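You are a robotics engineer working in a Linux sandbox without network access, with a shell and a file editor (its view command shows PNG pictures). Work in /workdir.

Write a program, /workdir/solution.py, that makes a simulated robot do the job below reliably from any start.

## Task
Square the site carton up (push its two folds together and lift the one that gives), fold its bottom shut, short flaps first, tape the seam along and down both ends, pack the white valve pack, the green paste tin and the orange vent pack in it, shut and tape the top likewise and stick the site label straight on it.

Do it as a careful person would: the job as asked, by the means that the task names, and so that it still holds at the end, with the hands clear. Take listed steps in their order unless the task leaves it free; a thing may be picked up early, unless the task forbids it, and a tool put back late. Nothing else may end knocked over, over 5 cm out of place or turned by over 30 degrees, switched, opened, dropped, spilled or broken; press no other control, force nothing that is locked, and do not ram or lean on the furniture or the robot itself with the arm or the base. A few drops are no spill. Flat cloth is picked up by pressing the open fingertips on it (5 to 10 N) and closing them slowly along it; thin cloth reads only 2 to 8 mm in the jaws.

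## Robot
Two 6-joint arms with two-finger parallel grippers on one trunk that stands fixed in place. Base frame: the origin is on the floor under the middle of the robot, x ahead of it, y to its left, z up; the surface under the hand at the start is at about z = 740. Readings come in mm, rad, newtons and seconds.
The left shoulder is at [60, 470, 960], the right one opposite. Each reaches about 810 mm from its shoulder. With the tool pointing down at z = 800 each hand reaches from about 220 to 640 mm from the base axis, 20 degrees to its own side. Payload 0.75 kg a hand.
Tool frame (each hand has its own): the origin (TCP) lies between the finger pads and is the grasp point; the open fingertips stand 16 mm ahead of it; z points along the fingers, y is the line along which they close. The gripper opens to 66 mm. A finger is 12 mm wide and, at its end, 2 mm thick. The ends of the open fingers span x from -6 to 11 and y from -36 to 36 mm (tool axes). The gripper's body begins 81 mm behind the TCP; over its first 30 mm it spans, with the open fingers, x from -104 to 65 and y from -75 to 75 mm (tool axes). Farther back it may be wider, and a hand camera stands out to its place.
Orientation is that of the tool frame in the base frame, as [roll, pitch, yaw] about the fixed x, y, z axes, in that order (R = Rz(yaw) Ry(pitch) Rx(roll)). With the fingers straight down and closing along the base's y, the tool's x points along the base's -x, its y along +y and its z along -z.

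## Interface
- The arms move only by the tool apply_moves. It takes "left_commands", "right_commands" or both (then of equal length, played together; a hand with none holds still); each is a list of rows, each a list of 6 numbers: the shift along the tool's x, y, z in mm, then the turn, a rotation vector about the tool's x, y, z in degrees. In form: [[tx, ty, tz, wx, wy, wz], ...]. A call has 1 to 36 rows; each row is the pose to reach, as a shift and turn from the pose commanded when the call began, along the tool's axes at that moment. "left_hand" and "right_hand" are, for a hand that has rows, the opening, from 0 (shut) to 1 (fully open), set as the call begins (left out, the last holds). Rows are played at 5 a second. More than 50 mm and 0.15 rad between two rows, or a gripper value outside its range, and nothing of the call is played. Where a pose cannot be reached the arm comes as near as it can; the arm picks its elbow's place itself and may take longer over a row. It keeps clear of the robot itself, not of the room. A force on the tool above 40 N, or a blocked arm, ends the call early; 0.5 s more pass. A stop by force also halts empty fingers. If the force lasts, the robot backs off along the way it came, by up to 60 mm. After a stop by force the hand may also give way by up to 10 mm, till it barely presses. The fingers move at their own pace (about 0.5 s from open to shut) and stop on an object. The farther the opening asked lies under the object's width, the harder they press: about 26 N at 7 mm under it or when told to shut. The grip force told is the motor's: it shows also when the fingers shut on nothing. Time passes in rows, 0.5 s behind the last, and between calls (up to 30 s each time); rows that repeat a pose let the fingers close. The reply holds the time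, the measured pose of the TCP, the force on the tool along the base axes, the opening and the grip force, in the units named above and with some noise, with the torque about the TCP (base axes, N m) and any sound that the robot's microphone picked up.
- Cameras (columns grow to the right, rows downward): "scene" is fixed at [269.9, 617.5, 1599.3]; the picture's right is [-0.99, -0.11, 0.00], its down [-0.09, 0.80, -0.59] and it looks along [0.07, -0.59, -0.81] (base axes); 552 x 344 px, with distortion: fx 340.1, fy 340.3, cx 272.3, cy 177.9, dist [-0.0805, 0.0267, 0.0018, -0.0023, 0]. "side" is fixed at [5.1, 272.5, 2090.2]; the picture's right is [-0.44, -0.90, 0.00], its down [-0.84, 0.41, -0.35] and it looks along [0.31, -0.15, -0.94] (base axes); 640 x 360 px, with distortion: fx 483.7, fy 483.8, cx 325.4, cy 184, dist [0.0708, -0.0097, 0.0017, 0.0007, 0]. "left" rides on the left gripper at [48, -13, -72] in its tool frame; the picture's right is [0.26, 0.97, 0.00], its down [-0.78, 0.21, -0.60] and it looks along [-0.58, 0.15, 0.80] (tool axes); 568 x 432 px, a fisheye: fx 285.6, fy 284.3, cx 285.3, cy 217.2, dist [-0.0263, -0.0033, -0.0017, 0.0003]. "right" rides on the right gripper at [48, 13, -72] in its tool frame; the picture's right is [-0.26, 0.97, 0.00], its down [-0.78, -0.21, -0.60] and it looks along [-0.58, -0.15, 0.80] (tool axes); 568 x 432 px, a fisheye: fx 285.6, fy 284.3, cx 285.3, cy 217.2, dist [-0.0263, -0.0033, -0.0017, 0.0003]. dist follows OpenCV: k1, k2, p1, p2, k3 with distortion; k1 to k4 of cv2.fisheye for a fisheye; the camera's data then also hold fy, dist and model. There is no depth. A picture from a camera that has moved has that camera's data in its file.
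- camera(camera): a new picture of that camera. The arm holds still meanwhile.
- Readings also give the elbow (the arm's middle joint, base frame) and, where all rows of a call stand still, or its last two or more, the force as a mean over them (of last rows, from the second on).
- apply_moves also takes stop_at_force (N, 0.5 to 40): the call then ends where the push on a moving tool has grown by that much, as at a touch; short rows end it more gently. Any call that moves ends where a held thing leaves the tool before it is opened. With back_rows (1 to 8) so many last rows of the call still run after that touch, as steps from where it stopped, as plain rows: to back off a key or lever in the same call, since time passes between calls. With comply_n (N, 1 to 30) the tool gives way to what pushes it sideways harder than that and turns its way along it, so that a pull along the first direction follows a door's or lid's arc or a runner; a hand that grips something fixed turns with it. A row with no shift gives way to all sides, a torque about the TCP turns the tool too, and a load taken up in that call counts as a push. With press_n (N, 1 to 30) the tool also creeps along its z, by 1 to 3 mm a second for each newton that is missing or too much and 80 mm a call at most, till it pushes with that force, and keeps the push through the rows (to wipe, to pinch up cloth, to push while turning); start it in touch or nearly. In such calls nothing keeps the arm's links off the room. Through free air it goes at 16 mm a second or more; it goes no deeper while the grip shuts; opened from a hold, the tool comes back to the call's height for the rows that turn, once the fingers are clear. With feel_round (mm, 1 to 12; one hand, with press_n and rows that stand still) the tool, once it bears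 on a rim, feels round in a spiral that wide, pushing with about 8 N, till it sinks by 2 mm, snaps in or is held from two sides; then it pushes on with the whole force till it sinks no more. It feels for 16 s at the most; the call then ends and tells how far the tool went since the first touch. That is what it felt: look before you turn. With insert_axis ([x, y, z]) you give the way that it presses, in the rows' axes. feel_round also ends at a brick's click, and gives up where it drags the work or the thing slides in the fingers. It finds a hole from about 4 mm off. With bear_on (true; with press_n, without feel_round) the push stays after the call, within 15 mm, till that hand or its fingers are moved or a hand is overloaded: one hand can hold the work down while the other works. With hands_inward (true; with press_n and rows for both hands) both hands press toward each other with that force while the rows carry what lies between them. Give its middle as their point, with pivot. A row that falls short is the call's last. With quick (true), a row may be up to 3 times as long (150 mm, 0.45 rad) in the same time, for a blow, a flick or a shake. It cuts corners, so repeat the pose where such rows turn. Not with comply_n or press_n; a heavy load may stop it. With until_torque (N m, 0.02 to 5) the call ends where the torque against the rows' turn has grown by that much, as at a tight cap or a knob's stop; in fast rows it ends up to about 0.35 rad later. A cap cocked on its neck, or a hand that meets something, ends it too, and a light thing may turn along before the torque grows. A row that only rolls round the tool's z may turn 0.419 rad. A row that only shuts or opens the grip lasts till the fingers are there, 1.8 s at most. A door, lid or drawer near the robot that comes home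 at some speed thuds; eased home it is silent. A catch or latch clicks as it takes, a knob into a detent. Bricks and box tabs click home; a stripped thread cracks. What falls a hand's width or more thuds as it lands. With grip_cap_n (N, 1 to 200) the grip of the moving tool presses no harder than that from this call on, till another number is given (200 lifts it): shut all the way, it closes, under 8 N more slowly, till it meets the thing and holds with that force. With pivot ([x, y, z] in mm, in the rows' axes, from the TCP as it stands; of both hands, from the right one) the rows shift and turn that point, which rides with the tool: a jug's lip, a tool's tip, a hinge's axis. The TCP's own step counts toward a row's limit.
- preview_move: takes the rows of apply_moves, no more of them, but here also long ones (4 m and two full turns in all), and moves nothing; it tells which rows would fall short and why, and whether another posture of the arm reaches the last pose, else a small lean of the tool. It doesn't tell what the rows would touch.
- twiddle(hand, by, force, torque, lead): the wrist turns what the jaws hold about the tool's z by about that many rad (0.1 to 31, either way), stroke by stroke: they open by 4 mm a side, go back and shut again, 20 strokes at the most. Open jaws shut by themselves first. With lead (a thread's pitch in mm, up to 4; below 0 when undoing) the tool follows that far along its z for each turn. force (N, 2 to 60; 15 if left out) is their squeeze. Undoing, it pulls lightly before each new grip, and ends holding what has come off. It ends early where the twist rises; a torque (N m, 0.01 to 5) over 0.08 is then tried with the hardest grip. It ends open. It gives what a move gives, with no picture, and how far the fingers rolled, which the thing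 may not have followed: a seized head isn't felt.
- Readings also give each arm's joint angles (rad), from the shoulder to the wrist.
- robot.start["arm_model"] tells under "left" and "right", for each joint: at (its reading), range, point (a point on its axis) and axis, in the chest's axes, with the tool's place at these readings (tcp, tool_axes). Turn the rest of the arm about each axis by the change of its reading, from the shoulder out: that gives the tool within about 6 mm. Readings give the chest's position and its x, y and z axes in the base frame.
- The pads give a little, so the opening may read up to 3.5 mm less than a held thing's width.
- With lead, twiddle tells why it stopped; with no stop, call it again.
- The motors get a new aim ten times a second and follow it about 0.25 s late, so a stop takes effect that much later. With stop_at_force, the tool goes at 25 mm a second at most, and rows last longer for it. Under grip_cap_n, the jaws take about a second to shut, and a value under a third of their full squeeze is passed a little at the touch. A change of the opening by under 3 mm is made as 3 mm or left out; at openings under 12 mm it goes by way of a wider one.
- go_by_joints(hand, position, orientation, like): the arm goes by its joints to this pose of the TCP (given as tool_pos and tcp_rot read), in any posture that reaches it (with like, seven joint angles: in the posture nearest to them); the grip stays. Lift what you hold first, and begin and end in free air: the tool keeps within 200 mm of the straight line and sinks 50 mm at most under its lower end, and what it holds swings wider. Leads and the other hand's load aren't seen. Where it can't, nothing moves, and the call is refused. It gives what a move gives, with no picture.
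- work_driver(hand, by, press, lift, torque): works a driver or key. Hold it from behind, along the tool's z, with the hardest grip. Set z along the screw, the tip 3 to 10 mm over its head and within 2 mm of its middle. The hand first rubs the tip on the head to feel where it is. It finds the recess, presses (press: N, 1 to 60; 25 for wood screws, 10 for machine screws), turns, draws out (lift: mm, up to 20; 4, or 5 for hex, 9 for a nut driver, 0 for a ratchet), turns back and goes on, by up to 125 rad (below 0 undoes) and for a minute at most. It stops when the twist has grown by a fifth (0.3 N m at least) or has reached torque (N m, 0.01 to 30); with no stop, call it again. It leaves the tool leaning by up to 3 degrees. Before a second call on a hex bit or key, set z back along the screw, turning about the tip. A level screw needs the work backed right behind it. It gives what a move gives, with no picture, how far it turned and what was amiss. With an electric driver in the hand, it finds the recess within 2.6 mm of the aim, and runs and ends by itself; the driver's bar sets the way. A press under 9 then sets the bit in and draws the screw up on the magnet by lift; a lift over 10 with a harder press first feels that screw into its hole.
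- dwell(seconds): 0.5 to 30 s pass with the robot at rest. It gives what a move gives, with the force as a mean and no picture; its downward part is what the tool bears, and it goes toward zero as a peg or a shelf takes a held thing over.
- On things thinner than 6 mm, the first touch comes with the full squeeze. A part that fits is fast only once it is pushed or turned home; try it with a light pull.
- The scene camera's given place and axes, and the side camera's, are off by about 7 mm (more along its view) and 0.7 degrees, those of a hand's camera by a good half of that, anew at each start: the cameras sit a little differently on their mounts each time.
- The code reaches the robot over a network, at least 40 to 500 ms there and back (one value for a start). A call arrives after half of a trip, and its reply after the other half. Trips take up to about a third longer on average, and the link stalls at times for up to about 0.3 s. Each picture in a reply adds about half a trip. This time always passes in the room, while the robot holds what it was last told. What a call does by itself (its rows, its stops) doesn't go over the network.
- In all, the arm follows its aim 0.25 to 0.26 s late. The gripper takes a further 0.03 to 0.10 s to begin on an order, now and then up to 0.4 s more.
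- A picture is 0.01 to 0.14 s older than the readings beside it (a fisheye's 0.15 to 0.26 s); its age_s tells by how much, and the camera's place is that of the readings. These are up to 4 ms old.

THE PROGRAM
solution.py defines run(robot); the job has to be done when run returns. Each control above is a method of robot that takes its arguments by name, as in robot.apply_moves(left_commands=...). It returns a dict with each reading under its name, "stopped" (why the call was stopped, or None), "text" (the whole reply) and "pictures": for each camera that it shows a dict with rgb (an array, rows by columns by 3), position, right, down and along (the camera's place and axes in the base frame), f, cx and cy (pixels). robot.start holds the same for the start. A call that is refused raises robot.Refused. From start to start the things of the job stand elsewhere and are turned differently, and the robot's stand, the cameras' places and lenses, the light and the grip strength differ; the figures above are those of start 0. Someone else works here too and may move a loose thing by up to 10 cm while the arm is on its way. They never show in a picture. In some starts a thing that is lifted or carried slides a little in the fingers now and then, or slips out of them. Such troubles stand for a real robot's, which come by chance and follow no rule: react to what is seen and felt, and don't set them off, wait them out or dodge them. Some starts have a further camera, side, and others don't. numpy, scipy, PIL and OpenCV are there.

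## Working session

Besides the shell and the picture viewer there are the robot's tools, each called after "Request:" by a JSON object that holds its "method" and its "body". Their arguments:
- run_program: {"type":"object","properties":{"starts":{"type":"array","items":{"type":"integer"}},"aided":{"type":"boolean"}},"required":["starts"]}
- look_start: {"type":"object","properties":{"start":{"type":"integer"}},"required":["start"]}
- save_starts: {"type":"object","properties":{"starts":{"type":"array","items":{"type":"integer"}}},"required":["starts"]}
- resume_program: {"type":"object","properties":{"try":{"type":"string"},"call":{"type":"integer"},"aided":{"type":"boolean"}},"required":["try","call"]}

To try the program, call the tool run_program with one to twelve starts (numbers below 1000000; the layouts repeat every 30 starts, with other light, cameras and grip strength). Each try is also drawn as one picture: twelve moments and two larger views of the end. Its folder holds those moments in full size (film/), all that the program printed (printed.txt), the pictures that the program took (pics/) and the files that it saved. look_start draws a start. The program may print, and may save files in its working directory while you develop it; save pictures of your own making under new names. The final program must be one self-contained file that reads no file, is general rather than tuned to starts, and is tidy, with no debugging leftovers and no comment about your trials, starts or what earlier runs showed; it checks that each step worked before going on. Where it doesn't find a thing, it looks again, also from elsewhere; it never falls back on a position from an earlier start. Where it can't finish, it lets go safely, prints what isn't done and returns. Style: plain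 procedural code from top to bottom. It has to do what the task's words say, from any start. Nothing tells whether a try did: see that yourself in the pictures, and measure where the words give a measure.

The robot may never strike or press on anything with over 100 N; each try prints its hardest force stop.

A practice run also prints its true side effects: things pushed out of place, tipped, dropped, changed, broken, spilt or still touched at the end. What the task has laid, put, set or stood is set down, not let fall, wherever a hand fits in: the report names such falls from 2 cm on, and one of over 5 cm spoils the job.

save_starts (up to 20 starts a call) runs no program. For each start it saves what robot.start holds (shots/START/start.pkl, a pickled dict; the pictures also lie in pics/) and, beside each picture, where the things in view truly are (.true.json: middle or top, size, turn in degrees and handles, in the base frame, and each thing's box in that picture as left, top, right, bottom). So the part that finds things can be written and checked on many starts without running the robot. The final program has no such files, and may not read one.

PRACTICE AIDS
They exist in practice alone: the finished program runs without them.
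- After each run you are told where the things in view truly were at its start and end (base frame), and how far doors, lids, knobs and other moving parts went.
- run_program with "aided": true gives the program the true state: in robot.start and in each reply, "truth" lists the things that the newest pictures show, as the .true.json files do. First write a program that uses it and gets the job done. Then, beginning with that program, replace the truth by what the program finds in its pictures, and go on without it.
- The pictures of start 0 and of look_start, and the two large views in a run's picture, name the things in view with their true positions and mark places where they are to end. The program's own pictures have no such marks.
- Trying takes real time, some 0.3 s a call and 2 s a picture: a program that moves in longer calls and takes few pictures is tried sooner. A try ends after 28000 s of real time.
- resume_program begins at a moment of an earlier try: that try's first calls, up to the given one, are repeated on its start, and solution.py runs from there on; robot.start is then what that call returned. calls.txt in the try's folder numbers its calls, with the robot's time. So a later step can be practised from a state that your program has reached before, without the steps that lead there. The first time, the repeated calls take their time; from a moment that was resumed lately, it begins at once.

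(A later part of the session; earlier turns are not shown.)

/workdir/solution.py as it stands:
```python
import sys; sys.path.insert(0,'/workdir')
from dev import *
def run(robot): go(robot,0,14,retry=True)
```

```bash
cd /workdir && cat src/z_run.py && cat tools/stub.sh tools/build.py dev.py
```

```text
# ---------------------------------------------------------------- the job

def put_gun_back():
    if "tape gun" in S["fallen"] or np.abs(gap(S["at"]["tape gun"], S["gun home"])).max() > 20:
        take_gun()
        lay_gun(around(S["gun home"]))


def park():
    for hand in SIDE:
        travel(hand, PARKED, grip={hand: 66})


STEPS = (("look the bench over", take_stock), ("make room", prepare_squaring),
         ("square the carton up", square_up), ("stand it up", stand_up),
         ("fold its bottom shut", lambda: shut_end(138)), ("tape the bottom", lambda: tape_shut("bottom", 138)), ("turn it over", turn_over),
         *((f"pack the {name}", lambda name=name: pack(name)) for name in GOODS),
         ("fold its top shut", lambda: shut_end(130)), ("tape the top", lambda: tape_shut("top", 130)), ("stick the label on", stick_label),
         ("put the tape gun back", put_gun_back), ("clear the hands", park))


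def lift_clear(hand):
    """Take a hand away from what it touches: straight up out of the carton, or else back along its fingers."""
    T = tool(hand)
    inside = "carton" in S and (np.abs(at(inv(S["carton"]["K"]) @ T, TIP)) < [105, 70, 50]).all()
    withdraw(hand, *((0, 170) if inside else (70, 60)), 50)


def let_go():
    """After a mishap: stop pushing, put down what is still held, and take both hands clear."""
    if any(S["push"][hand].any() for hand in SIDE):
        bear({hand: 0 * Z for hand in SIDE})
    take_readings(S["robot"].dwell(seconds=1.5))
    for hand in SIDE:
        trust_reading(hand)
    holder, name, taken = S.get("in hand", (None, None, None))
    if holder and opening(holder) < 12:
        del S["in hand"]
        S["at"][name] = placed(*(tool(holder) @ inv(taken))[:2, 3], 0)
        S["fallen"].add(name)
        holder = None
    for hand in SIDE:
        if hand != holder:
            carry(hand)
            set_grip(hand, min(66, opening(hand) + 24), grip_cap_n=200)
            if np.abs(joints(hand) - PARKED).max() > 0.1:
                lift_clear(hand)
    if holder:
        withdraw(holder, 0, 170 if name in GOODS and "carton" in S else 40)
        if name in GOODS:
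            travel(holder, shifted(S["at"][name] @ taken, 30 * Z), speed=130)
            set_down(S["at"][name])
        else:
            lay_gun(around(S["at"][name]))
    park()


def gather():
    """Find again what has slipped out of a hand. A gun that cannot be laid right is left, so that other steps can go on."""
    for name in sorted(S["fallen"] & set(GOODS)):
        if "carton" in S and see_carton(S["carton"]) and seen_inside(name):
            S["packed"].add(name)
        else:
            search(name)
        S["fallen"].remove(name)
    if "tape gun" in S["fallen"] and S.setdefault("gun tries", 0) < 3:
        S["gun tries"] += 1
        recover_gun()
        S["gun tries"] = 0


def attempt(step):
    """Do a step; after a mishap, free the hands and begin it anew from what is then seen."""
    for S["mishaps"] in range(6):
        try:
            gather()
            return step()
        except (Trouble, S["robot"].Refused) as trouble:
            print("Mishap:", trouble)
            for _ in range(3):
                try:
                    let_go()
                    break
                except (Trouble, S["robot"].Refused) as further:
                    print("While letting go:", further)
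    raise Trouble("too many mishaps")


def run(robot):
    begin(robot)
    for k, (name, step) in enumerate(STEPS):
        try:
            attempt(step)
        except Trouble:
            print("Not done:", "; ".join(name for name, _ in STEPS[k:]))
            return
    print("Not done for certain: " + "; ".join(S["doubts"]) if S["doubts"] else "The carton is packed, taped and labelled.")
#!/bin/bash
printf "import sys; sys.path.insert(0,'/workdir')\nfrom dev import *\ndef run(robot): go(robot,$1)\n" > /workdir/solution.py; cat /workdir/solution.py | tail -1
import glob
s=''.join(open(f).read() for f in sorted(glob.glob('/workdir/src/*.py')))
open('/workdir/solution.py','w').write(s); compile(s,'solution.py','exec'); print(len(s.split('\n')),'lines')
"""development harness: loads src/*.py into one namespace, logs calls, saves checkpoints for resume"""
import glob, pickle, os, json, sys, time, traceback
for _f in sorted(glob.glob('/workdir/src/*.py')):
    exec(compile(open(_f).read(), _f, 'exec'), globals())
np.set_printoptions(precision=1, suppress=True, linewidth=200)
NM={'flat carton':'site carton','feeder':'site label','tape gun':'blue tape gun','leaflet':'carton leaflet','valve pack':'white valve pack','paste tin':'green paste tin','vent pack':'orange vent pack'}
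LOG=[None]
def log(*a):
    s=' '.join(f'{x:.1f}' if isinstance(x,float) else str(x) for x in a)
    if LOG[0]: LOG[0].write(f"{S['robot'].n:4d} {s}\n"); LOG[0].flush()
    else: print(s)
SKIP=('play','follow','swing','g','bear','set_grip','where','<lambda>','<listcomp>','go','run','settle','look','<module>','wrapped')
def where():
    return '/'.join([f.name for f in traceback.extract_stack() if f.name not in SKIP and '/workdir/src' in f.filename][-2:])
class Counted:
    def __init__(s, robot, n=0): s.r = robot; s.n = n; s.start = robot.start; s.Refused = robot.Refused; s.truth = {}; s.note(robot.start); s.fresh=[]
    def note(s, r):
        for t in r.get('truth') or []: s.truth[t['name']] = dict(t, call=s.n)
    def __getattr__(s, k):
        f = getattr(s.r, k)
        def g(**kw):
            s.n += 1; os.makedirs('replies',exist_ok=True)
            if s.n<=REPLAY[1]:
                src=os.path.realpath(f'/workdir/runs/{REPLAY[0]}/replies/{s.n}.pkl'); kind,r=pickle.load(open(src,'rb')); os.symlink(src,f'replies/{s.n}.pkl')
                assert kind==k,f'replay differs at {s.n}: {kind} was recorded, {k} is asked'
            else:
                r = f(**kw); r={a:b for a,b in r.items() if a!='pictures' or k=='camera'}; pickle.dump((k,r),open(f'replies/{s.n}.pkl','wb'))
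            s.note(r); s.fresh = r.get('truth') or s.fresh
            if r.get('stopped'): log('  [stopped:', r['stopped'][:90], where(), ']')
            extra = [l[:150] for l in r.get('text', '').split('\n') if l and not l.startswith(('clock', 'left_', 'right_', 'chest', 'taken', 'left joints', 'right joints','stop','heard: rip'))]
            if extra: log('  [', extra, where(), ']')
            fr=[x for x in traceback.extract_stack() if '/workdir/src' in x.filename and x.name not in SKIP]
            t=f"{s.n} {k[:6]} {fr[-1].name if fr else ''}:{fr[-1].lineno if fr else ''} "+(kw.get('camera') or '')
            for h in SIDE:
                if h+'_commands' in kw: t+=f" {h[0].upper()}{len(kw[h+'_commands'])} {np.array(r[h+'_tool_pos']).round()} F{np.array(r[h+'_force']).round()} w{r[h+'_grip_width']}"
            open('trace.txt','a').write(t+' '+' '.join(l for l in r.get('text','').split('\n') if l.startswith('heard'))+'\n')
            return r
        return g
REPLAY=['',0]
def live(): return S['robot'].n>=REPLAY[1]
def checkpoint(name):
    r = S['robot']; d = {k: v for k, v in S.items() if k != 'robot'}; tr = os.path.basename(os.getcwd())
    pickle.dump((d, r.n, r.truth, tr), open(f'/workdir/state/{name}.pkl', 'wb')); log('CHECKPOINT', name, tr, r.n)
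def offline(name):
    import types
    d, n, truth, tr = pickle.load(open(f'/workdir/state/{name}.pkl', 'rb')); S.update({"parts":dict(THINGS),"fallen":set(),"packed":set(),**d},mishaps=0,doubts=[]); 'gun home' in S and S.setdefault('gun rest',S['at']['tape gun']); S['robot']=types.SimpleNamespace(truth=truth,n=n,tr=tr); return truth
def restore(robot, name):
    truth=offline(name); S['robot'] = Counted(robot, S['robot'].n); S['robot'].truth = {**truth, **S['robot'].truth}
def surveyed(n):
    T=offline(f'cal{n}'); S.update(pickle.load(open(f'/workdir/data/found{n}.pkl','rb')))
    for h in SIDE: carry(h)
    S['gun home']=S['gun rest']=S['at']['tape gun']
    return T
def startno(): return int(os.getcwd().split('start')[-1].split('_')[0])
def tru(name): return S['robot'].truth[name]
def truthpose(T,name):
    t=T.get(NM[name])
    if not t: return None
    G=placed(*t['centre'][:2],t['yaw'])
    return {'flat carton':G@pose(75*X),'feeder':G@spun(90*Z),'leaflet':G@spun(90*Z)@pose(-96*X)}.get(name,G)
def frame_fit():
    """rigid map from the truth's frame to mine, from the things found in the survey"""
    P=[(truthpose(S['robot'].truth,n)[:3,3],S['at'][n][:3,3]) for n in THINGS if n!='leaflet' and NM[n] in S['robot'].truth]
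    a,b=np.array(P).transpose(1,0,2)
    S['frame']=placed(*least_squares(lambda p:(at(placed(*p,0),a)-b)[:,:2].ravel(),np.zeros(3),loss='soft_l1').x,0)
def mine(p): return at(S.get('frame',np.eye(4)),p)
def peek(cams=('scene',)):
    for c in cams: S['robot'].camera(camera=c)
def carton_error(box,age=4):
    """truth minus model: shift, turn, true upper flaps, true shear"""
    T=S['robot'].truth; H={(s,e):hinge(box,s,e)[:3,3] for s in range(4) for e in(1,-1)}; a=[]; b=[]; up=np.full(4,np.nan); low=up.copy()
    for n,t in T.items():
        if n.endswith('flap') and t['call']>=S['robot'].n-age:
            p=mine(t['pivot']); k=min(H,key=lambda k:np.linalg.norm(H[k]-p)); a.append(H[k]); b.append(p); (up if k[1]>0 else low)[k[0]]=t['now']
    if len(a)<3: return None
    a,b=np.array(a),np.array(b); Rm=Rotation.align_vectors(b-b.mean(0),a-a.mean(0))[0].as_matrix()
    d=b.mean(0)+Rm@(box['K'][:3,3]-a.mean(0))-box['K'][:3,3]
    w=[T[k] for k in('site carton left wall','site carton right wall') if k in T]
    return d,angles(Rm),up,low,max(w,key=lambda t:t['call'])['now']-90
def true_K(box):
    e=carton_error(box); return pose(box['K'][:3,3]+e[0],turn(e[1])@box['K'][:3,:3])
def carton_report(box,label=''):
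    e=carton_error(box); K=box['K']
    if e: log(label,'K',K[:3,3].round(),round(yaw_of(K)),'err',e[0],e[1],'upper',box['upper'].round(),'true',e[2].round(),'shear %.0f/%.0f'%(box['shear'],e[4]))
    else: log(label,'K',K[:3,3].round(),round(yaw_of(K)),'upper',box['upper'].round(),'shear %.0f'%box['shear'])
def gun_true():
    t=tru('blue tape gun'); R0=(tool(R)@inv(S['in hand'][2]))[:3,:3]; c=np.array(t['centre']); h=np.array(t['handles'][0])-c
    def res(w):
        M=turn(w)@R0
        return np.r_[(M@[-93,-18,0]-h)/0.5,(np.degrees(np.arccos(np.clip(M[2,2],-1,1)))-t['tilt'])/0.4,wrap(yaw_of(M)-t['yaw'])*np.hypot(*M[:2,0])/0.4,w/50]
    return S['frame']@pose(c,turn(least_squares(res,np.zeros(3)).x)@R0)@pose(-29*Z)
def wrap_fn(name,after):
    f=globals()[name]
    def wrapped(*a,**k):
        r=f(*a,**k)
        try: after(r,*a,**k)
        except Exception as e: log('   (report failed',name,repr(e)[:80],')')
        return r
    globals()[name]=wrapped
def spy(*names):
    """after each live move made directly by these functions, take a picture and log the truth"""
    def after(r,paths,*a,**k):
        fr=[x for x in traceback.extract_stack() if '/workdir/src' in x.filename and x.name not in SKIP]
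        if fr[-1].name not in names: return
        if not live() and pickle.load(open(f"/workdir/runs/{REPLAY[0]}/replies/{S['robot'].n+1}.pkl",'rb'))[0]!='camera': return
        peek(); T=S['robot'].truth; t=T['site carton']; e=carton_error(S['carton'],0) if 'carton' in S and fr[-1].name!='open_fold' else None
        s=f"   {fr[-1].name}:{fr[-1].lineno}"+''.join(f" {h[0].upper()} lag{gap(forward(h,S['aim'][h]),tool(h))[:3]} F{force(h).round()} w{opening(h)}" for h in paths)
        w=max((T[k] for k in('site carton left wall','site carton right wall')),key=lambda t:t['call'])['now']
        if e and fr[-1].name!='fold_over': s+=f" K{e[0].round()}{e[1].round()} up{e[2].round()} sh{e[4]:.0f}"
        else: s+=f" C{t['centre']} y{t['yaw']} t{t['tilt']} wall {w}"
        if S.get('in hand',(0,0))[1]=='tape gun' and 'carton' in S and T['blue tape gun']['call']==S['robot'].n:
            K=true_K(S['carton']) if e else S['carton']['K']; G=inv(K)@gun_true(); s+=f" roller{at(G,ROLLER)} pitch {np.degrees(np.arctan2(-G[2,0],G[2,1])):.0f} axle{np.degrees(np.arcsin(G[[0,2],2])).round()} {' '.join(x[7:] for x in S['reply']['text'].split(chr(10)) if x.startswith('heard'))} seam{(inv(S['carton']['K'])@S.get('seam',K))[[0,2],3]}"
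        log(s)
    wrap_fn('play',after)
def watch():
    def a_fit(r,box,views,*a,**k):
        S['share']=r[1]; os.path.exists(f"fit{S['robot'].n}.pkl") or pickle.dump((box,[{k:v for k,v in w.items() if k not in('tones','clear')} for w in views],a,k,{k:v for k,v in S.items() if k!='robot'},S['robot'].truth,S['robot'].n),open(f"fit{S['robot'].n}.pkl",'wb'))
    wrap_fn('fit_carton',a_fit)
    wrap_fn('see_carton',lambda r,*a,**k:carton_report(r,f"{where().split('/')[-1]} share {S['share']:.2f}"))
    def a_see(r,name,*a,**k):
        T=S['at'][name]; G=truthpose(S['robot'].truth,name) if S['robot'].fresh else None
        log(where().split('/')[-1],name,r is not False,T[:2,3].round(),round(yaw_of(T)),*(('err',(mine(G[:3,3])-T[:3,3])[:2],float(wrap(yaw_of(S['frame']@G)-yaw_of(T),180))) if G is not None else ()))
    wrap_fn('see',a_see); wrap_fn('still_there',a_see)
    def a_gun(r,*a):
        G=tool(R)@inv(S['in hand'][2]); log('held gun',r,'off grip',gap(GUN_GRIP,S['in hand'][2]),*(('roller err',at(gun_true(),ROLLER)-at(G,ROLLER)) if S['robot'].fresh else ()))
    wrap_fn('see_held_gun',a_gun)
    def a_best(r,*a,**k):
        if where().endswith('fold_over'): log('fork check',round(r[0]['shear']),'%.2f'%r[1],*(('true',carton_error(r[0])[4]) if carton_error(r[0]) else ()))
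    wrap_fn('fit_carton',a_best)
    wrap_fn('plan_stop',lambda r,*a,**k:k and log('stop',r))
    f=globals()['let_go']
    def noted_let_go():
        e=sys.exc_info()[1]; log('   AT',' < '.join(f'{f.name}:{f.lineno}' for f in traceback.extract_tb(e.__traceback__)[::-1] if f.name not in SKIP)); peek(); f()
    globals()['let_go']=noted_let_go
def go(robot,first=0,last=99,tag='s',source=None,before=None,replay=('',0),retry=False):
    """run the steps first..last with a checkpoint after each"""
    REPLAY[:]=replay; n=startno(); LOG[0]=open('log.txt','w'); globals()['print']=log
    if first==0: begin(Counted(robot))
    elif source=='cal':
        surveyed(n); t=S['robot']; S['robot']=Counted(robot,t.n); S['robot'].truth=t.truth; frame_fit()
    else: restore(robot,source or f'{tag}{n}_{first}')
    watch()
    if before: before()
    for k in range(first,min(last+1,len(STEPS))):
        log('==',k,STEPS[k][0],'t=%.0f'%S['reply']['clock'])
        try: attempt(STEPS[k][1]) if retry else STEPS[k][1]()
        except Exception as e:
            log('FAILED',repr(e),' < '.join(f'{f.name}:{f.lineno}' for f in traceback.extract_tb(e.__traceback__)[::-1] if f.name!='wrapped')); peek(); return
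        if k==0 and S['robot'].truth: frame_fit()
        checkpoint(f'{tag}{n}_{k+1}')
    log('END t=%.0f'%S['reply']['clock'])
def replay_view(tr,n):
    rep=lambda k:pickle.load(open(f'/workdir/runs/{tr}/replies/{k}.pkl','rb'))[1]
    r=S['robot']; S['robot']=type('R',(),dict(dwell=lambda s,**k:rep(n-1),camera=lambda s,**k:rep(n)))()
    v=look(list(rep(n)['pictures'])[0]); S['robot']=r
    for t in rep(n).get('truth') or []: r.truth[t['name']]=dict(t,call=n)
    return v
def why(hand,poses,skip=(),width=None):
    out=[]
    for T in poses:
        q=inverse(hand,T)
        if q is None: out.append('far'); continue
        b=arm_balls(hand,q,width); d={n:distance(b,bl) for n,bl in S['room'].items() if n not in skip}
        j=np.argmin(np.minimum(q-LOW,HIGH-q)); d[f'ease(q{j+1},q3={np.degrees(q[2]):.0f},q5={np.degrees(q[4]):.0f})']=3*ease(q); n=min(d,key=d.get); out.append(f'{n}:{d[n]:.0f}')
    return ' '.join(out)
def survey_views(n):
    T=offline(f'cal{n}'); V=pickle.load(open(f'/workdir/data/views{n}.pkl','rb')); S['white']={}
    for v in V:
        if 'arms' not in v: v['arms']=np.vstack([arm_balls(h,v['read']+S['offset'][h] if v['name']==h else PARKED,66) for h in SIDE])
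    balance(V); return T,V
def draw(view,parts,zoom=1,others=[]):
    im=view['rgb'][:,:,::-1].copy(); im[uncovered(view)==0]//=2; im[uncovered(view)==0,0]+=50; im=cv2.resize(im,None,fx=zoom,fy=zoom,interpolation=cv2.INTER_CUBIC)
    r=rim_profiles(parts,view,others,3,6.)
    if r:
        for p,f in zip(r['pixels'],r['free']): cv2.circle(im,tuple(int(x) for x in (p+.5)*zoom),1,(0,255,0) if f else (255,0,255),-1)
    return cv2.rotate(im,cv2.ROTATE_180)
def sheet(ims,cols=3,w=480,out='/workdir/view/a.png'):
    sys.path.insert(0, '/workdir/tools'); from mont import mont
    mont(ims, out, cols, w)
def gun_report(tag,hand='right'):
    for cam in (hand,'scene'):
        peek((cam,)); t=S['robot'].truth['blue tape gun']
        if t['call']==S['robot'].n: break
    else: log(tag,'not seen',opening(hand)); return
    T=tool(hand); c=mine(t['centre']); d=c-T[:3,3]; side=unit(np.cross(T[:3,1],Z))
    log(tag,'w',opening(hand),'tcp',T[:3,3].round(),'len %.0f'%np.linalg.norm(d),'swing %.0f'%np.degrees(np.arctan2(d@side,-d[2])),'hand %.0f'%np.degrees(np.arctan2(T[:3,2]@side,-T[2,2])),'aside %.0f'%(d@T[:3,1]),'tilt',t['tilt'],'F',force(hand).round())
```

```bash
cd /workdir && grep -n "travel(" src/*.py | grep grip; cat src/h_look.py
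```

```text
src/h_look.py:17:    travel(hand, T, grip={hand: 66})
src/i_goods.py:41:    travel(hand, backed(S["at"][name] @ grip, 60), grip={hand: spread_for(name)})
src/i_goods.py:97:                travel(hand, shifted(place @ take_good(hand, name, grip), 30 * Z), speed=130)
src/i_goods.py:118:    travel(hand, poses[0], then=poses, grip={hand: 0})
src/i_goods.py:219:    travel(hand, shifted(up[0], 70 * Z), then=up + down, grip={hand: 54})
src/i_goods.py:259:    travel(hand, above, then=drawn, grip={hand: 24})
src/i_goods.py:292:    travel(R, shifted(askew(skew) @ gun_grip(slant), 70 * Z), grip={R: 54})
src/i_goods.py:344:    travel(R, shifted(place @ gun_grip(S["gun slant"]), 70 * Z), speed=120)
src/j_square.py:70:    travel(L, shifted(stop_finger(B, *stop, 14), 90 * Z), grip={L: 0})
src/j_square.py:71:    travel(R, shifted(fold_push(B, 2, 14), 90 * Z), grip={R: 24})
src/j_square.py:112:    travel(L, backing[0], then=backing, grip={L: 0})
src/j_square.py:114:    travel(R, fold_fork(B, start, 45), grip={R: 24})
src/j_square.py:123:    travel(L, PARKED, grip={L: 66})
src/j_square.py:176:    travel(R, entry[0], then=entry + carrying + leaving, grip={R: 36})
src/j_square.py:196:        travel(hand, way[0], grip={hand: 66})
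src/k_fold.py:21:        travel(R, backed(on(start, start, BOARD), 50), grip={R: 40})
src/k_fold.py:31:        travel(R, shifted(on(start), 50 * Z), grip={R: 34})
src/k_fold.py:43:    travel(L, backed(end_pinch(box, start, *grip), 55), grip={L: 36})
src/k_fold.py:49:        travel(R, wedge(box, 55), grip={R: 66})
src/k_fold.py:71:    travel(R, shifted(outside, 45 * Z), grip={R: 64})
src/k_fold.py:97:    travel(hand, shifted(T, 25 * Z), grip={hand: width})
src/k_fold.py:191:    travel(L, PARKED, grip={L: 66})
src/l_pack.py:70:    travel(L, peeling(skew)[0], grip={L: 24})
src/l_pack.py:91:    travel(L, PARKED, grip={L: 66})
src/z_run.py:13:        travel(hand, PARKED, grip={hand: 66})


# ---------------------------------------------------------------- looking again

def aimed(hand, target, way, roll):
    """The tool pose whose camera sees a point past the fingers, at the end of a way from it."""
    rotation = axes(way, x=-Z) @ turn(roll * Z) @ turn(17 * Y)
    return pose(target - way - rotation @ S["mount"][hand][:3, 3], rotation)


def first_sight(hand, poses):
    """A list with one picture, from the first of some poses that has room; an empty one if none has."""
    beside = arm_balls(other(hand), S["aim"][other(hand)])
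    rating, (T,) = choose(lambda T: margin(hand, [T], beside=beside), ((T,) for T in poses), 35)
    if rating < 10:
        return []
    travel(hand, T, grip={hand: 66})
    return [look(hand)]


def peer(hand, target, away=380.0, bearing=0.0):
    """Look at a point from some way off; the bearing counts from the arm's own."""
    heading = bearing + np.degrees(np.arctan2(*(target - SHOULDER[hand][:3, 3])[1::-1]))
    options = product((0, 60, 130), (0, 20, -20, 40, -40), (55, 45, 65, 35), (0, 50, -50))
    return first_sight(hand, (aimed(hand, target, (away + farther) * turn((heading + aside) * Z) @ turn(slope * Y) @ X, roll)
                              for farther, aside, slope, roll in options))


def see(name, hands=(L, R)):
    """Find a thing anew, near where it last was: first from close by, then from farther off and from other sides."""
    for away, bearing in ((300, 0), (420, 35), (480, -35)):
        target = at(S["at"][name], 30 * Z)
        views = [view for hand in hands for view in peer(hand, target, away + 100 * (name == "flat carton"), bearing)]
        if views and find(name, views, S["at"][name], 150 if away < 450 else 300):
            return S["at"][name]
    raise Trouble(f"the {name} was not found again")


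def search(name):
    """Look for a thing that has fallen: round the place where it fell, and then all along the bench."""
    fell = S["at"][name]
    for target in [fell[:3, 3]] + [np.array([S["edge"] + 190, y, BENCH]) for y in
                                   sorted(range(-650, 500, 280), key=lambda y: abs(y - fell[1, 3]))]:
        hands = [hand for hand in SIDE if abs(target[1] - SHOULDER[hand][1, 3]) < 750]
        views = [view for hand in hands for bearing in (-25, 25) for view in peer(hand, target, 450, bearing)]
        if views and find(name, views, pose(target), 260):
            views += [view for hand in hands for view in peer(hand, at(S["at"][name], 30 * Z), 320)]
            if find(name, views, S["at"][name], 80):
                return S["at"][name]
    raise Trouble(f"the {name} has fallen and was not found again")


def still_there(name, hand):
    """Whether a last look from close by shows a thing where it was seen; small differences are taken over."""
    T = S["at"][name]
    numbers, share, _ = fit(lambda p: shape(name, placed(*p)), [*T[:2, 3], yaw_of(T)],
                            [5, 5, 0.01 if is_round(name) else 3], [look(hand)], [name], 8, 8)
    if share < 0.35 or np.hypot(*(numbers[:2] - T[:2, 3])) > 12:
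        return False
    note(name, placed(*numbers))
    return True


def note_carton(box):
    S["carton"], S["room"]["carton"] = box, as_blocks(carton_parts(box))
    return box


def fit_carton(box, views, play_mm=15.0, flaps=(10, 10, 10, 10)):
    """Fit the carton to some pictures, where it may have moved by some mm and its upper flaps by some degrees."""
    K = shifted(box["K"], (BENCH - min(T[2, 3] - np.abs(T[2, :3]) @ half for T, _, half, _ in carton_parts(box))) * Z)
    flaps = np.where(box["upper"] == 90, 0, flaps)

    def varied(p):
        shear = box["shear"] + p[4]
        sink = 75 * (cosd(shear) - cosd(box["shear"])) * (K[2, 2] < 0.5)
        return carton(shifted(turned(K, K[:3, 3], p[3] * Z), p[:3] + sink * Z), box["upper"] + p[5:9] * (flaps > 0), box["lower"] + p[9:], shear)

    loose = np.where(box["lower"] < 60, 6.0, 0.01)
    spread = [play_mm, play_mm, 1.0, play_mm / 2, 8.0 if loose.min() > 1 else 0.01, *np.maximum(flaps, 1e-6), *loose]
    numbers, share, _ = fit(lambda p: carton_parts(varied(p)), np.zeros(13), spread, views, CARTON, play_mm)
    return varied(numbers), share


def swing_flaps(box, views):
    """The carton with each upper flap at the angle, out of all, at which the pictures show its rims best."""
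    def evidence(side, angle):
        parts = carton_parts(dict(box, upper=np.where(np.arange(4) == side, angle, box["upper"])))
        rims = [rim_profiles(parts, view, things, 3, 10, 3 * side + 1) for view in views]
        return sum((rim["score"].max(1) - np.where(rim["free"], 0.3, 0.15)).sum() for rim in rims if rim)

    box, things = dict(box, upper=box["upper"].copy()), room(("bench", "stand", *CARTON))
    for side in (BACK, FRONT, FAR, NEAR):
        score, angle = max((evidence(side, angle), angle) for angle in range(-30, 88, 3))
        if score > evidence(side, box["upper"][side]) + 2:
            box["upper"][side] = angle
    return box


def sweep_for_carton(box, views):
    """Fits of the carton that start from the likeliest places around where it last was."""
    K, lies = box["K"], box["K"][2, 2] < 0.5
    size = (LENGTH, 2 * STILTS) if lies else (LENGTH, WIDTH)
    top = WIDTH * np.array([-sind(box["shear"]), 0, cosd(box["shear"])]) if lies else (K[2, 3] - BENCH + 50) * Z
    slices = [((*size, 1), "card", share * top - top[0] / 2 * X, 4) for share in (0, 0.5, 1)]
    places = spot(slices, views, K[:3, 3], np.full(2, 170), list(yaw_of(K) + np.arange(-48, 49, 8)))
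    return [fit_carton(dict(box, K=shifted(turned(K, K[:3, 3], (yaw - yaw_of(K)) * Z), np.r_[x, y, K[2, 3]] - K[:3, 3])), views, 30)
            for _, (x, y, yaw) in places]


def best_fit(fits):
    return max(fits, key=lambda found: found[1])


def see_carton(box, moving=(L, R), play_mm=15.0, flaps=(10, 10, 10, 10), others=()):
    """Look at the carton, which should be about as given, or else like one of some others.

    The hands that are not moving look from where they are."""
    note_carton(box)
    for bearing in (0, 30, -30):
        views = [view for hand in SIDE for view in (peer(hand, box["K"][:3, 3], 400, bearing * SIDE[hand])
                                                    if hand in moving else [look(hand)])]
        seen, share = best_fit(fit_carton(guess, views, play_mm, flaps) for guess in (box, *others))
        for guess in (box, *others):
            if share < 0.78:
                tries = [(seen, share), fit_carton(guess, views, 35, flaps)] + sweep_for_carton(guess, views) * (len(moving) == 2)
                seen, share = fit_carton(best_fit(tries)[0], views, 10, flaps)
        if seen["K"][2, 2] > 0.5 and max(seen["upper"][[BACK, FRONT]]) < 40:
            seen, share = best_fit([(seen, share - 0.01), fit_carton(swing_flaps(seen, views), views, 10, flaps)])
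        if share > 0.62:
            return note_carton(seen)
    raise Trouble("the carton does not look as it should")
```

```bash
cd /workdir && cat src/j_square.py
```

```text
# ---------------------------------------------------------------- squaring the carton and standing it up

def drag_flat(places, alongs):
    """Lead the flat carton through some places under the open fingertips of one hand or both."""
    ways = {hand: plan_press(hand, places, options)[1] for hand, options in alongs.items()}
    flat = "flat carton" in S["at"]
    for hand, way in ways.items():
        travel(hand, shifted(way[0], (110 if flat else 180) * Z), then=way * (len(ways) == 1),
               grip={hand: 66 if len(ways) == 1 else 58})
    if flat and not still_there("flat carton", R):
        raise Trouble("the flat carton is no longer where it was")
    press = {hand: -8 * Z for hand in ways}
    follow({hand: [shifted(way[0], 12 * Z)] for hand, way in ways.items()}, 90)
    follow({hand: way[:1] for hand, way in ways.items()}, 30, push={hand: 0 * Z for hand in ways})
    bear(press)
    follow({hand: way[1:] for hand, way in ways.items()}, 45, push=press)
    follow({hand: [shifted(way[-1], (way[-1] - tool(hand))[:3, 3] * [1, 1, 0])] for hand, way in ways.items()}, 30, push=press)
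    for hand in ways:
        S["aim"][hand] = joints(hand)
    bear({hand: 0 * Z for hand in ways})
    follow({hand: [shifted(tool(hand), 50 * Z)] for hand in ways}, 70)
    note("flat carton", places[-1])


def plan_squaring(F, K, skip):
    """The flat carton's way to a place where it can be squared: slid there, or slid, turned and slid again."""
    rating, (G,) = plan_flat(F, K, skip)
    plans = [(rating + 4, [G])]
    for by in np.array([-70, -80, -60]) - yaw_of(F) if rating < 12 else ():
        first, (P,) = plan_turn(F, by, skip)
        Q = turning(P, by)[-1]
        second, (G,) = plan_flat(Q, K, skip)
        plans.append((min(first + 5, second), [P, Q, G]))
    return max(plans, key=lambda plan: plan[0])[1]


def prepare_squaring():
    """Clear the goods and the gun out of the way, and bring the flat carton to where it has room."""
    loose = {*MOVABLE, "tape gun"}
    for attempt in range(8):
        K = S["work"] = plan_work(STILTS, loose)
        zones = [block(placed(K[0, 3] - 10, K[1, 3] + 15, 0), [420, 400, 400]), block(plan_packing(loose), [290, 240, 400])]
        F = see("flat carton")
        way = [F] if rate_flat(F, K, loose) > 12 - 2 * attempt else plan_squaring(F, K, loose)
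        swept = [between(a, b, t) for a, b in zip([F] + way, way) for t in (0.25, 0.5, 0.75, 1) if way[0] is not F]
        fixed = make_room(zones + [block(W, [410, 290, 400]) for W in swept] + [block(way[-1], [670, 290, 400], [-35, 0, 0])])
        if loose & fixed:
            loose -= fixed
        elif way[0] is F:
            return
        elif len(way) > 1 and np.hypot(*(way[0] - F)[:2, 3]) < 20:
            drag_flat([between(F, way[1], t) for t in np.linspace(0, 1, 5)], {L: (-120, -150), R: (100,)})
        elif np.hypot(*(way[0] - F)[:2, 3]) > 3:
            drag_flat([F, way[0]], {R: (0, 40, 80)})
    raise Trouble("the flat carton could not be brought to a place with room to square it")


def note_opened():
    """The carton may be flat no longer: till it is seen again, it is taken to have sprung half open."""
    del S["room"]["flat carton"]
    note_carton(lying(front_wall(S["at"].pop("flat carton")), 28))


def open_fold(rise):
    """Push the flat carton's folds together and lift the right one; let go again if it does not give."""
    B = front_wall(S["at"]["flat carton"])
    stop = plan_stop(B)[1]
    travel(L, shifted(stop_finger(B, *stop, 14), 90 * Z), grip={L: 0})
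    travel(R, shifted(fold_push(B, 2, 14), 90 * Z), grip={R: 24})
    if not still_there("flat carton", R):
        raise Trouble("the flat carton is no longer where it was")
    B = front_wall(S["at"]["flat carton"])
    floor = {L: stop_finger(B, *stop, 12), R: fold_push(B, 2, 34, 1.1 - fold_line(2)[2])}
    follow({hand: [shifted(T, 8 * Z)] for hand, T in floor.items()}, 70)
    follow({hand: [shifted(T, -3 * Z)] for hand, T in floor.items()}, 15, push={hand: -1.5 * Z for hand in SIDE})
    low = {hand: np.clip((tool(hand) - T)[2, 3], -4, 4) for hand, T in floor.items()}

    def right(angle, back=0.0):
        return fold_push(B, angle, back, rise + low[R])

    def squeeze(newtons):
        return {L: newtons * B[:3, 0] - 1.5 * Z, R: -newtons * B[:3, 0]}

    note_opened()
    follow({R: [shifted(right(2, 30), 12 * Z)]}, 40)
    follow({R: [shifted(right(2, 8), 3 * Z)]}, 30)
    follow({L: [shifted(stop_finger(B, *stop), low[L] * Z)], R: [right(2)]}, 15, push=squeeze(1))
    bear(squeeze(6))
    follow({R: [right(11)]}, 25, push=squeeze(6))
    for share in (0.5, 0.67, 0.84, 1):
        bear(squeeze(share * hardest_squeeze(B)), 5)
    follow({R: [right(20), right(35)]}, 30, push=squeeze(9))
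    spans = [np.linalg.norm(at(tool(R), TIP) - at(tool(L), TIP)), np.linalg.norm(at(right(35), TIP) - at(stop_finger(B, *stop), TIP))]
    if abs(spans[0] - spans[1] + 5) > 13:
        follow({R: [right(20), right(2)]}, 30, push=squeeze(5))
        bear(squeeze(0))
        follow({L: [floor[L], shifted(floor[L], 60 * Z)], R: [right(2, 12), shifted(right(2, 12), 60 * Z)]}, 60)
        return
    follow({R: [right(a) for a in (45, 57, 69, 80)]}, 45, push=squeeze(3))
    follow({R: [right(a) for a in (67, 54, 41, 28)]}, 45, push=squeeze(0))
    follow({L: [floor[L], shifted(floor[L], 60 * Z)], R: [right(28, 20), backed(right(28, 20), 50)]}, 60)


def fold_over():
    """Take the raised fold between the right fingers and bring it so far over that the tube springs back square."""
    box = S["carton"]
    start, B = box["shear"] + 90, lying_on(box)
    stop = plan_stop(B, tilts=(47, 43, 39, 35), way=UNDER_WALL)[1]
    backing = [stop_finger(B, *stop, *step) for step in UNDER_WALL]
    travel(L, backing[0], then=backing, grip={L: 0})
    follow({L: backing[1:]}, 50)
    travel(R, fold_fork(B, start, 45), grip={R: 24})
    follow({R: [fold_fork(B, start, 8)]}, 40)
    way = np.linspace(start, max(start, stop[0] + 55), 7)  # till the left wall comes up to the left gripper's body
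    follow({R: [fold_fork(B, a, b) for a, b in zip(way, (4, 3, 2, 1, 0, 0, 0))]}, 40, push={R: -2 * B[:3, 0] - 2 * Z})
    newtons = 15 if start < 60 else 8  # downward, so that stiff creases do not shove the tube's floor away along the bench
    bear({R: -newtons * (Z + 0.15 * B[:3, 0])})
    follow({L: backing[-2::-1]}, 70)
    follow({R: [fold_fork(B, a) for a in np.linspace(way[-1], 108, 4)[1:]]}, 25, push={R: -(newtons - 1) * Z})
    note_carton(lying(B, 108))
    travel(L, PARKED, grip={L: 66})
    seen, share = fit_carton(S["carton"], peer(L, at(B, 75 * Z), 400) + [look(R)], 20)
    farthest = 138 if share > 0.5 and seen["shear"] > 4 else 108
    follow({R: [fold_fork(B, a) for a in np.linspace(108, farthest, 4)]}, 40, push={R: -4 * Z})
    follow({R: [fold_fork(B, a) for a in np.linspace(farthest, farthest - 42, 7)[1:]]}, 40, push={R: -2 * Z})
    withdraw(R, 30, 40, 50)
    note_carton(lying(B, farthest - 48))


def square_up():
    """Open the flat carton into a tube, and fold that over till it stays square."""
    for _ in range(14):
        if "flat carton" in S["at"]:
            S["pushes"] = S.get("pushes", 0) + 1
            if S["pushes"] > 1:
                prepare_squaring()
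            open_fold((2.7, 1.2, 0.0, 1.8)[S["pushes"] % 4])
            continue
        B = lying_on(S["carton"])
        box = see_carton(S["carton"], play_mm=20, others=[lying(B, angle) for angle in (2, 15, 28, 60, 90)])
        if box["shear"] > -5 - 5 * S.get("overfolds", 0):
            return
        F = placed(*at(lying_on(box), 75 * X)[:2], yaw_of(box["K"]))
        if box["shear"] < -80:
            del S["room"]["carton"], S["carton"]
            note("flat carton", F)
        elif plan_stop(lying_on(box))[0] < 4:
            drag_flat([F, *plan_flat(F, S["work"], CARTON)[1]], {R: (0, 40, 80)})
            note_opened()
        else:
            fold_over()
            S["overfolds"] = min(S.get("overfolds", 0) + 1, 3)
    raise Trouble("the carton could not be squared up")


def stand_up():
    """Take the lying tube by its upper near flap and the wall behind that, and stand it with that end up."""
    box = tube = S.setdefault("tube", S["carton"])
    for k in range(4):
        if k or S["mishaps"]:
            box = see_carton(S["carton"], others=[carton(S["work"]), tube])
        if box["K"][2, 2] > 0.5:
            return
        carry_carton(box, *raising_way(box, S["work"], *plan_raising(box, S["work"])[1]))
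    raise Trouble("the carton does not stand")


def pinch(hand):
    if not 1.2 < set_grip(hand, 0, 4, grip_cap_n=200) < 7:
        raise Trouble("the carton's flap was missed")


def carry_carton(box, entry, carrying, leaving):
    travel(R, entry[0], then=entry + carrying + leaving, grip={R: 36})
    settle({R: entry[0]})
    follow({R: entry[1:]}, 50)
    pinch(R)
    carry(R, np.zeros((0, 4)))
    follow({R: carrying[:-2]}, 90)
    follow({R: carrying[-2:]}, 35, push={R: -1 * Z})
    set_grip(R, 30)
    carry(R)
    note_carton(dict(box, K=carrying[-1] @ inv(entry[-1]) @ box["K"]))
    follow({R: leaving}, 70)


def carry_by_edges(poses, newtons):
    """Squeeze the carton between both hands by two upright edges, and take it through some poses."""
    def squeeze(K, newtons, down=0.0):
        return {hand: -s * newtons * K[:3, :3] @ DIAGONAL - down * Z for hand, s in SIDE.items()}

    ways = {hand: plan_edge(hand, poses)[1] for hand in SIDE}
    for hand, way in ways.items():
        travel(hand, way[0], grip={hand: 66})
    follow({hand: way[1:2] for hand, way in ways.items()}, 40, push=squeeze(poses[0], 0))
    bear(squeeze(poses[0], newtons), 5)
    for hand in SIDE:
        carry(hand, np.zeros((0, 4)))
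    for k in range(1, len(poses)):
        follow({hand: [way[k + 1]] for hand, way in ways.items()}, 90 if k < len(poses) - 1 else 30,
               push=squeeze(poses[k], newtons))
    for hand in SIDE:
        carry(hand)
    bear(squeeze(poses[-1], newtons / 2, 3))
    bear(squeeze(poses[-1], 0), 5)
    follow({hand: way[-1:] for hand, way in ways.items()}, 50)


def place_carton(rate, seen=False):
    """See that the standing carton is at a place that is rated well, or else take it toward the work place."""
    for attempt in range(4):
        box = S["carton"] if seen and attempt == 0 else see_carton(S["carton"])
        off = gap(box["K"], S["work"])
        if rate(box["K"]) > 15 - 5 * attempt or np.hypot(*off[:2]) < 7 and abs(off[5]) < 2.5:
            return box
        rating, way = plan_shift(box, S["work"])
        if rating > 0:
            carry_carton(box, *way)
            continue
        rating, (poses,) = choose(lambda poses: min(plan_edge(hand, poses)[0] for hand in SIDE),
                                  [(shifting(box["K"], between(box["K"], S["work"], t)),) for t in (1, 0.7, 0.4)], 5)
        if rating < 0:
            break
        carry_by_edges(poses, 12 if max(min(box["upper"]), min(box["lower"])) > 80 else 4)
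        note_carton(dict(box, K=poses[-1]))
    if rate(S["carton"]["K"]) < 0:
        raise Trouble("the carton could not be put in place")
    return see_carton(S["carton"])


# ---------------------------------------------------------------- turning the carton over

def turn_over():
    """Roll the carton over between both hands, onto its taped end."""
    if "ways up" in S and min(see_carton(S["carton"], play_mm=22, others=S["ways up"])["lower"]) > 80:
        return
    box = place_carton(lambda K: plan_flip(K)[0] + 10, seen=True)
    poses = flipping(box["K"], *plan_flip(box["K"])[1])
    S["ways up"] = [box, carton(upright(poses[-1]), OPEN, SHUT)]
    carry_by_edges(poses, 15)
    see_carton(S["ways up"][1], play_mm=22, flaps=(12, 12, 12, 12))
```

```bash
cd /workdir && cat src/k_fold.py
```

```text
# ---------------------------------------------------------------- folding an end shut

def folded(box, **angles_by_side):
    upper = box["upper"].copy()
    for name, angle in angles_by_side.items():
        upper[SIDES.index(name)] = angle
    return dict(box, upper=upper)


def fold_short(side, over):
    """Pinch a short flap, roll it inward, and press it so far over that it stays nearly flat."""
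    box = S["carton"]
    start = box["upper"][side]

    def on(angle, tilt=0, width=34):
        return finger_on(box, side, angle, tilt, width, np.interp(angle, [90, 150], [52, 42]))

    if start < 45:
        travel(R, backed(on(start, start, BOARD), 50), grip={R: 40})
        follow({R: [on(start, start, BOARD)]}, 60)
        settle({R: on(start, start, BOARD)})
        pinch(R)
        follow({R: [on(a, a, BOARD) for a in np.linspace(start, 58, 7)[1:]]}, 70)
        for angle, tilt, width in ((64, 48, 11), (71, 35, 20), (80, 18, 28), (90, 0, 34)):
            follow({R: [on(angle, tilt, width)]}, 60, grip={R: width})
        if opening(R) > 36:
            raise Trouble("the short flap has jammed between the fingers")
    else:
        travel(R, shifted(on(start), 50 * Z), grip={R: 34})
        follow({R: [on(start)]}, 50)
    follow({R: [on(a) for a in np.linspace(90, over, 4)]}, 50)
    follow({R: [on(a) for a in np.linspace(over, over - 62, 4)[1:]]}, 50)
    withdraw(R, 0, 100)
    see_carton(folded(box, **{SIDES[side]: over / 2 + 3}), play_mm=22, flaps=(6, 6, 6, 6))


def fold_back_flap():
    """The right hand wedges both short flaps down, and the left one rolls the back flap over them."""
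    box = S["carton"]
    grip, start = plan_pinch(box)[1], box["upper"][BACK]
    travel(L, backed(end_pinch(box, start, *grip), 55), grip={L: 36})
    follow({L: [end_pinch(box, start, *grip)]}, 60)
    settle({L: end_pinch(box, start, *grip)})
    pinch(L)
    if max(box["upper"][[BACK, FRONT]]) < 20 or min(box["upper"][[NEAR, FAR]]) < 80:
        follow({L: [end_pinch(box, a, *grip) for a in (start / 2, 0)]}, 50)
        travel(R, wedge(box, 55), grip={R: 66})
        settle({R: wedge(box, 55)})
        follow({R: [wedge(box, -18)]}, 40)
        follow({L: [end_pinch(box, a, *grip) for a in (12, 25, 38)]}, 50)
        set_grip(R, 44)
        follow({R: [wedge(box, 90)]}, 80)
        start = 38
    follow({L: [end_pinch(box, a, *grip) for a in np.linspace(start, 64, 5)[1:]]}, 50)
    box = see_carton(folded(box, far=88, back=62, near=88), (R,), flaps=(5, 10, 5, 10))
    if box["upper"][BACK] < 50:
        raise Trouble("the back flap has not gone over the short ones")


def fold_front_flap():
    """One right finger pushes the front flap over while the other takes the back flap over from the left hand."""
    box = S["carton"]

    def on(angle):
        return finger_on(box, FRONT, angle, 0, 64, 55)

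    start, inward = box["upper"][FRONT], box["K"][:3, 1]
    outside = shifted(on(start), -16 * inward)
    travel(R, shifted(outside, 45 * Z), grip={R: 64})
    follow({R: [outside]}, 60)
    rest, newtons = tool(L), 2.5
    for angle in np.interp((0.15, 0.3, 0.5, 0.7, 0.85), (0, 1), (start, 68)):
        push = newtons * cosd(angle) * inward
        follow({R: [shifted(on(angle), 2 * push)]}, 50, push={R: push, L: -push})
        newtons = np.clip(newtons + (tool(L) - rest)[:3, 3] @ inward / 6, 0, 7)
    follow({R: [shifted(on(68), 5 * inward)]}, 50, push={R: -2 * Z, L: 0 * Z})
    set_grip(L, 14)
    withdraw(L, 55, 0, 50)
    follow({R: [on(79), on(90)]}, 40, push={R: -2 * Z})
    bear({R: -6 * Z})
    box = see_carton(folded(box, far=90, back=80, near=90, front=82), (L,), 20, (0, 5, 0, 5))
    hold_shut()
    ease_off(R, 60)
    box = see_carton(dict(box, upper=np.array(SHUT, float)), (R,))
    if at(inv(box["K"]) @ tool(L), TIP)[2] > HEIGHT / 2 + 9:
        raise Trouble("the long flaps do not lie flat")


def hold_shut():
    K = S["carton"]["K"]
    press_down(L, on_top(K, -70, 0, 0, *plan_near_hold(K)[1]), 8, 36)


def press_down(hand, T, newtons, width):
    travel(hand, shifted(T, 25 * Z), grip={hand: width})
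    follow({hand: [T]}, 40, push={hand: 0 * Z})
    bear({hand: -newtons * Z})


def ease_off(hand, rise):
    bear({hand: 0 * Z})
    withdraw(hand, 0, rise)


def shut_end(over, anew=False):
    """Fold the upper end shut, short flaps first; the left hand stays on it."""
    box = S["carton"]
    if anew or S["mishaps"]:
        sprung = [dict(box, upper=np.array(upper, float)) for upper in
                  (OPEN, (0, 0, 70, 0), (70, 0, 70, 0), (87, 25, 87, 0), (87, 45, 87, 45), SHUT)]
        see_carton(box, flaps=(15, 15, 15, 15), others=sprung)
    elif min(box["lower"]) > 80:
        see_carton(box)
    S["work"] = plan_work(box["K"][2, 3] - BENCH, CARTON)
    if min(S["carton"]["upper"]) > 80:
        return hold_shut()
    for side in (NEAR, NEAR, NEAR, FAR, FAR, FAR):
        if S["carton"]["upper"][side] < 64:
            place_carton(rate_work, seen=True)
            fold_short(side, over)
    if min(S["carton"]["upper"][[NEAR, FAR]]) < 58:
        raise Trouble("the short flaps do not stay down")
    place_carton(lambda K: rate_work(K) - 4 * max(0, yaw_of(K) - yaw_of(S["work"]) - 3), seen=True)
    fold_back_flap()
    fold_front_flap()


# ---------------------------------------------------------------- taping

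def roll(stops, speed=25):
    """Lead the gun's roller through stops (x, z, pitch, push along x, push along z) in the plane of the seam.

    Wherever the roller has come to bear on a face, that face is from then on reckoned to lie where it was felt."""
    for stop in np.array(stops, float):
        K, way = S["seam"], []
        for x, z, pitch, *push in np.linspace(S.get("roller", stop), stop, 5)[1:]:
            G, push = gun_on(K, x, z, pitch), K[:3, [0, 2]] @ push
            T = G @ S["in hand"][2]
            weight, centre = S["load"][R]
            twist = (np.cross(at(G, ROLLER) - T[:3, 3], push) + np.cross(T[:3, :3] @ centre, weight * Z)) @ G[:3, 2] / 1000
            give = np.sign(twist) * np.interp(abs(twist), [0, 0.54, 0.86, 1.12, 1.4], [0, 0.4, 2, 5, 8])
            way.append(turned(T, T[:3, 3], give * G[:3, 2]))
        follow({R: way}, speed, push={R: push})
        S["roller"] = stop
        check_hold()
        if not push.any():
            settle({R: way[-1]}, 3)
        elif np.linalg.norm(push) > 2:
            off = at(tool(R) @ inv(way[-1]) @ G, ROLLER) - at(G, ROLLER)
            felt = K[:3, 3] + (off @ unit(push)) * unit(push) - 0.5 * (off @ K[:3, 1]) * K[:3, 1]
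            S["seam"] = S["carton"]["K"] @ pose(np.clip(at(inv(S["carton"]["K"]), felt), [-16, -8, -8], [16, 8, 8]))


def tape_seam(newtons):
    """Run the gun up the far wall, along the seam and down the near wall, while the left hand holds the carton."""
    K, x, z = S["carton"]["K"], LENGTH / 2 + 12.5, HEIGHT / 2 + 12.5
    for _ in range(3):
        take_gun()
        (pitch,) = plan_stroke(K)[1]
        travel(R, gun_on(K, x + 30, 20, pitch) @ S["in hand"][2], speed=120)
        if see_held_gun():
            break
        lay_gun(around(S["gun rest"]))
    else:
        raise Trouble("the tape gun slides in the fingers")
    bear({L: -15 * Z})
    S["seam"] = K
    S.pop("roller", None)
    slack = opening(R)
    roll([(x + 15, -12, pitch, 0, 0)], 50)
    roll([(x + 3, -12, pitch, 0, 0)] + [(x, -12, pitch, -newtons, 0)] * 2, 15)
    far = max(5.2, newtons - max(0, opening(R) - slack - 1.5))  # less, where the gun pries the jaws apart
    roll([(x, -10, pitch, -far, 0), (x, 18, pitch, -far, 0), (x, z - 20, pitch, -far, 0)])
    S["seam"] = K
    roll([(x + 2, z - 17, pitch, -0.1, 0), (x + 2, z + 5, pitch - 4, -0.1, 0), (x - 21, z + 5, pitch - 7, 0, 0)])
    roll([(x - 23, z, pitch - 7, 0, -8)] * 2, 15)
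    roll([(x - 45, z, pitch - 10, 0, -9), (50, z, pitch / 2 + 26, 0, -9.5), (13, z, 62, 0, -9.5)])
    bear({L: 0 * Z})
    follow({L: [shifted(tool(L), 15 * Z - 20 * K[:3, 0])]}, 60)
    along, *hold = plan_side_hold(K)[1]
    press_down(L, on_top(K, along, 55, *hold), 15, 20)
    roll([(-26, z, 56, 0, -9.5), (-66, z, 50, 0, -9), (-106, z, 32, 0, -7.7)])
    S["seam"] = K
    roll([(-108, z + 3, 32, 0, -0.1), (-x - 5, z + 3, 30, 0, -0.1), (-x - 4, z - 26, 30, 0, 0)])
    roll([(-x, z - 26, 30, newtons, 0)] * 3, 15)
    roll([(-x, 15, 29, newtons, 0), (-x, -9, 28, newtons, 0), (-x, -9, 28, 0.1, 0), (-x - 30, 0, 28, 0, 0)])
    ease_off(L, 40)
    withdraw(R, 0, 60)
    travel(L, PARKED, grip={L: 66})
    withdraw(R, 0, 55)


def tape_along(views, start, way, across, length):
    """The length of a band on the carton that differs in colour from the card on both sides of it."""
    points = grid(start + way - 48 * across, 2 * way, 2 * across, int(length / 2), 49)
    contrasts = []
    for view in views:
        both, inside = sampled(view, points, np.dstack([tones(view), uncovered(view)]))
        hidden = np.dstack([~inside | (both[..., 3] < 0.9)] * 3)
        shades = np.ma.masked_array(cv2.blur(both[..., :3], (3, 1)) * [1, 1, 0.35], hidden)
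        sides = np.ma.array([np.ma.median(shades[:8], 0), np.ma.median(shades[41:], 0)]).mean(0)
        contrasts.append(np.ma.sqrt(((np.ma.median(shades[17:32], 0) - sides) ** 2).sum(1)))
    return length * (np.ma.array(contrasts).mean(0) > 0.055).mean()


def tape_laid():
    """Look at both ends of the carton. True if the tape runs along the whole seam and well down both walls."""
    K, views = S["carton"]["K"], {}
    for hand, end in SIDE.items():
        options = product((38, 48, 60), (0, -25, 25, -45), (290, 350), (0, -45, 45, -90, 90))
        views[end] = first_sight(hand, (
            aimed(hand, at(K, [end * LENGTH / 2, 0, 35]), away * K[:3, :3] @ turn((aside + 90 + 90 * end) * Z) @ turn(slope * Y) @ X, roll)
            for slope, aside, away, roll in options))
    box, share = fit_carton(S["carton"], views[1] + views[-1], 20)
    K = note_carton(box)["K"]
    seam = 10 + tape_along(views[1] + views[-1], at(K, [5 - LENGTH / 2, 0, HEIGHT / 2]), K[:3, 0], K[:3, 1], LENGTH - 10)
    ends = [tape_along(seen, at(K, [end * LENGTH / 2, 0, HEIGHT / 2]), -Z, K[:3, 1], 50) for end, seen in views.items() if seen]
    print(f"Tape: {seam:.0f} mm along the seam, and down the ends", " and ".join(f"{length:.0f} mm" for length in ends))
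    return share > 0.5 and seam > LENGTH - 5 and min(ends, default=0) > 43


def tape_shut(end, over):
    """Tape the folded end till the tape is seen to be all there; flaps that have sprung up are folded down again."""
    presses = S.setdefault(end, [6.2, 7.2, 5.5])  # newtons against the walls, for each strip still to be tried
    if len(presses) < 3 and tape_laid():
        return
    while presses:
        if not S["push"][L].any():
            shut_end(over, anew=True)
        tape_seam(presses[0])
        del presses[0]
        lay_gun(around(S["gun rest"]))
        if tape_laid():
            return
    if min(see_carton(S["carton"], others=[folded(S["carton"], back=45, front=45)])["upper"]) < 80:
        raise Trouble("the tape does not hold the flaps down")
    S["doubts"].append(f"the tape on the {end} was not seen along the whole seam and down both ends")
```

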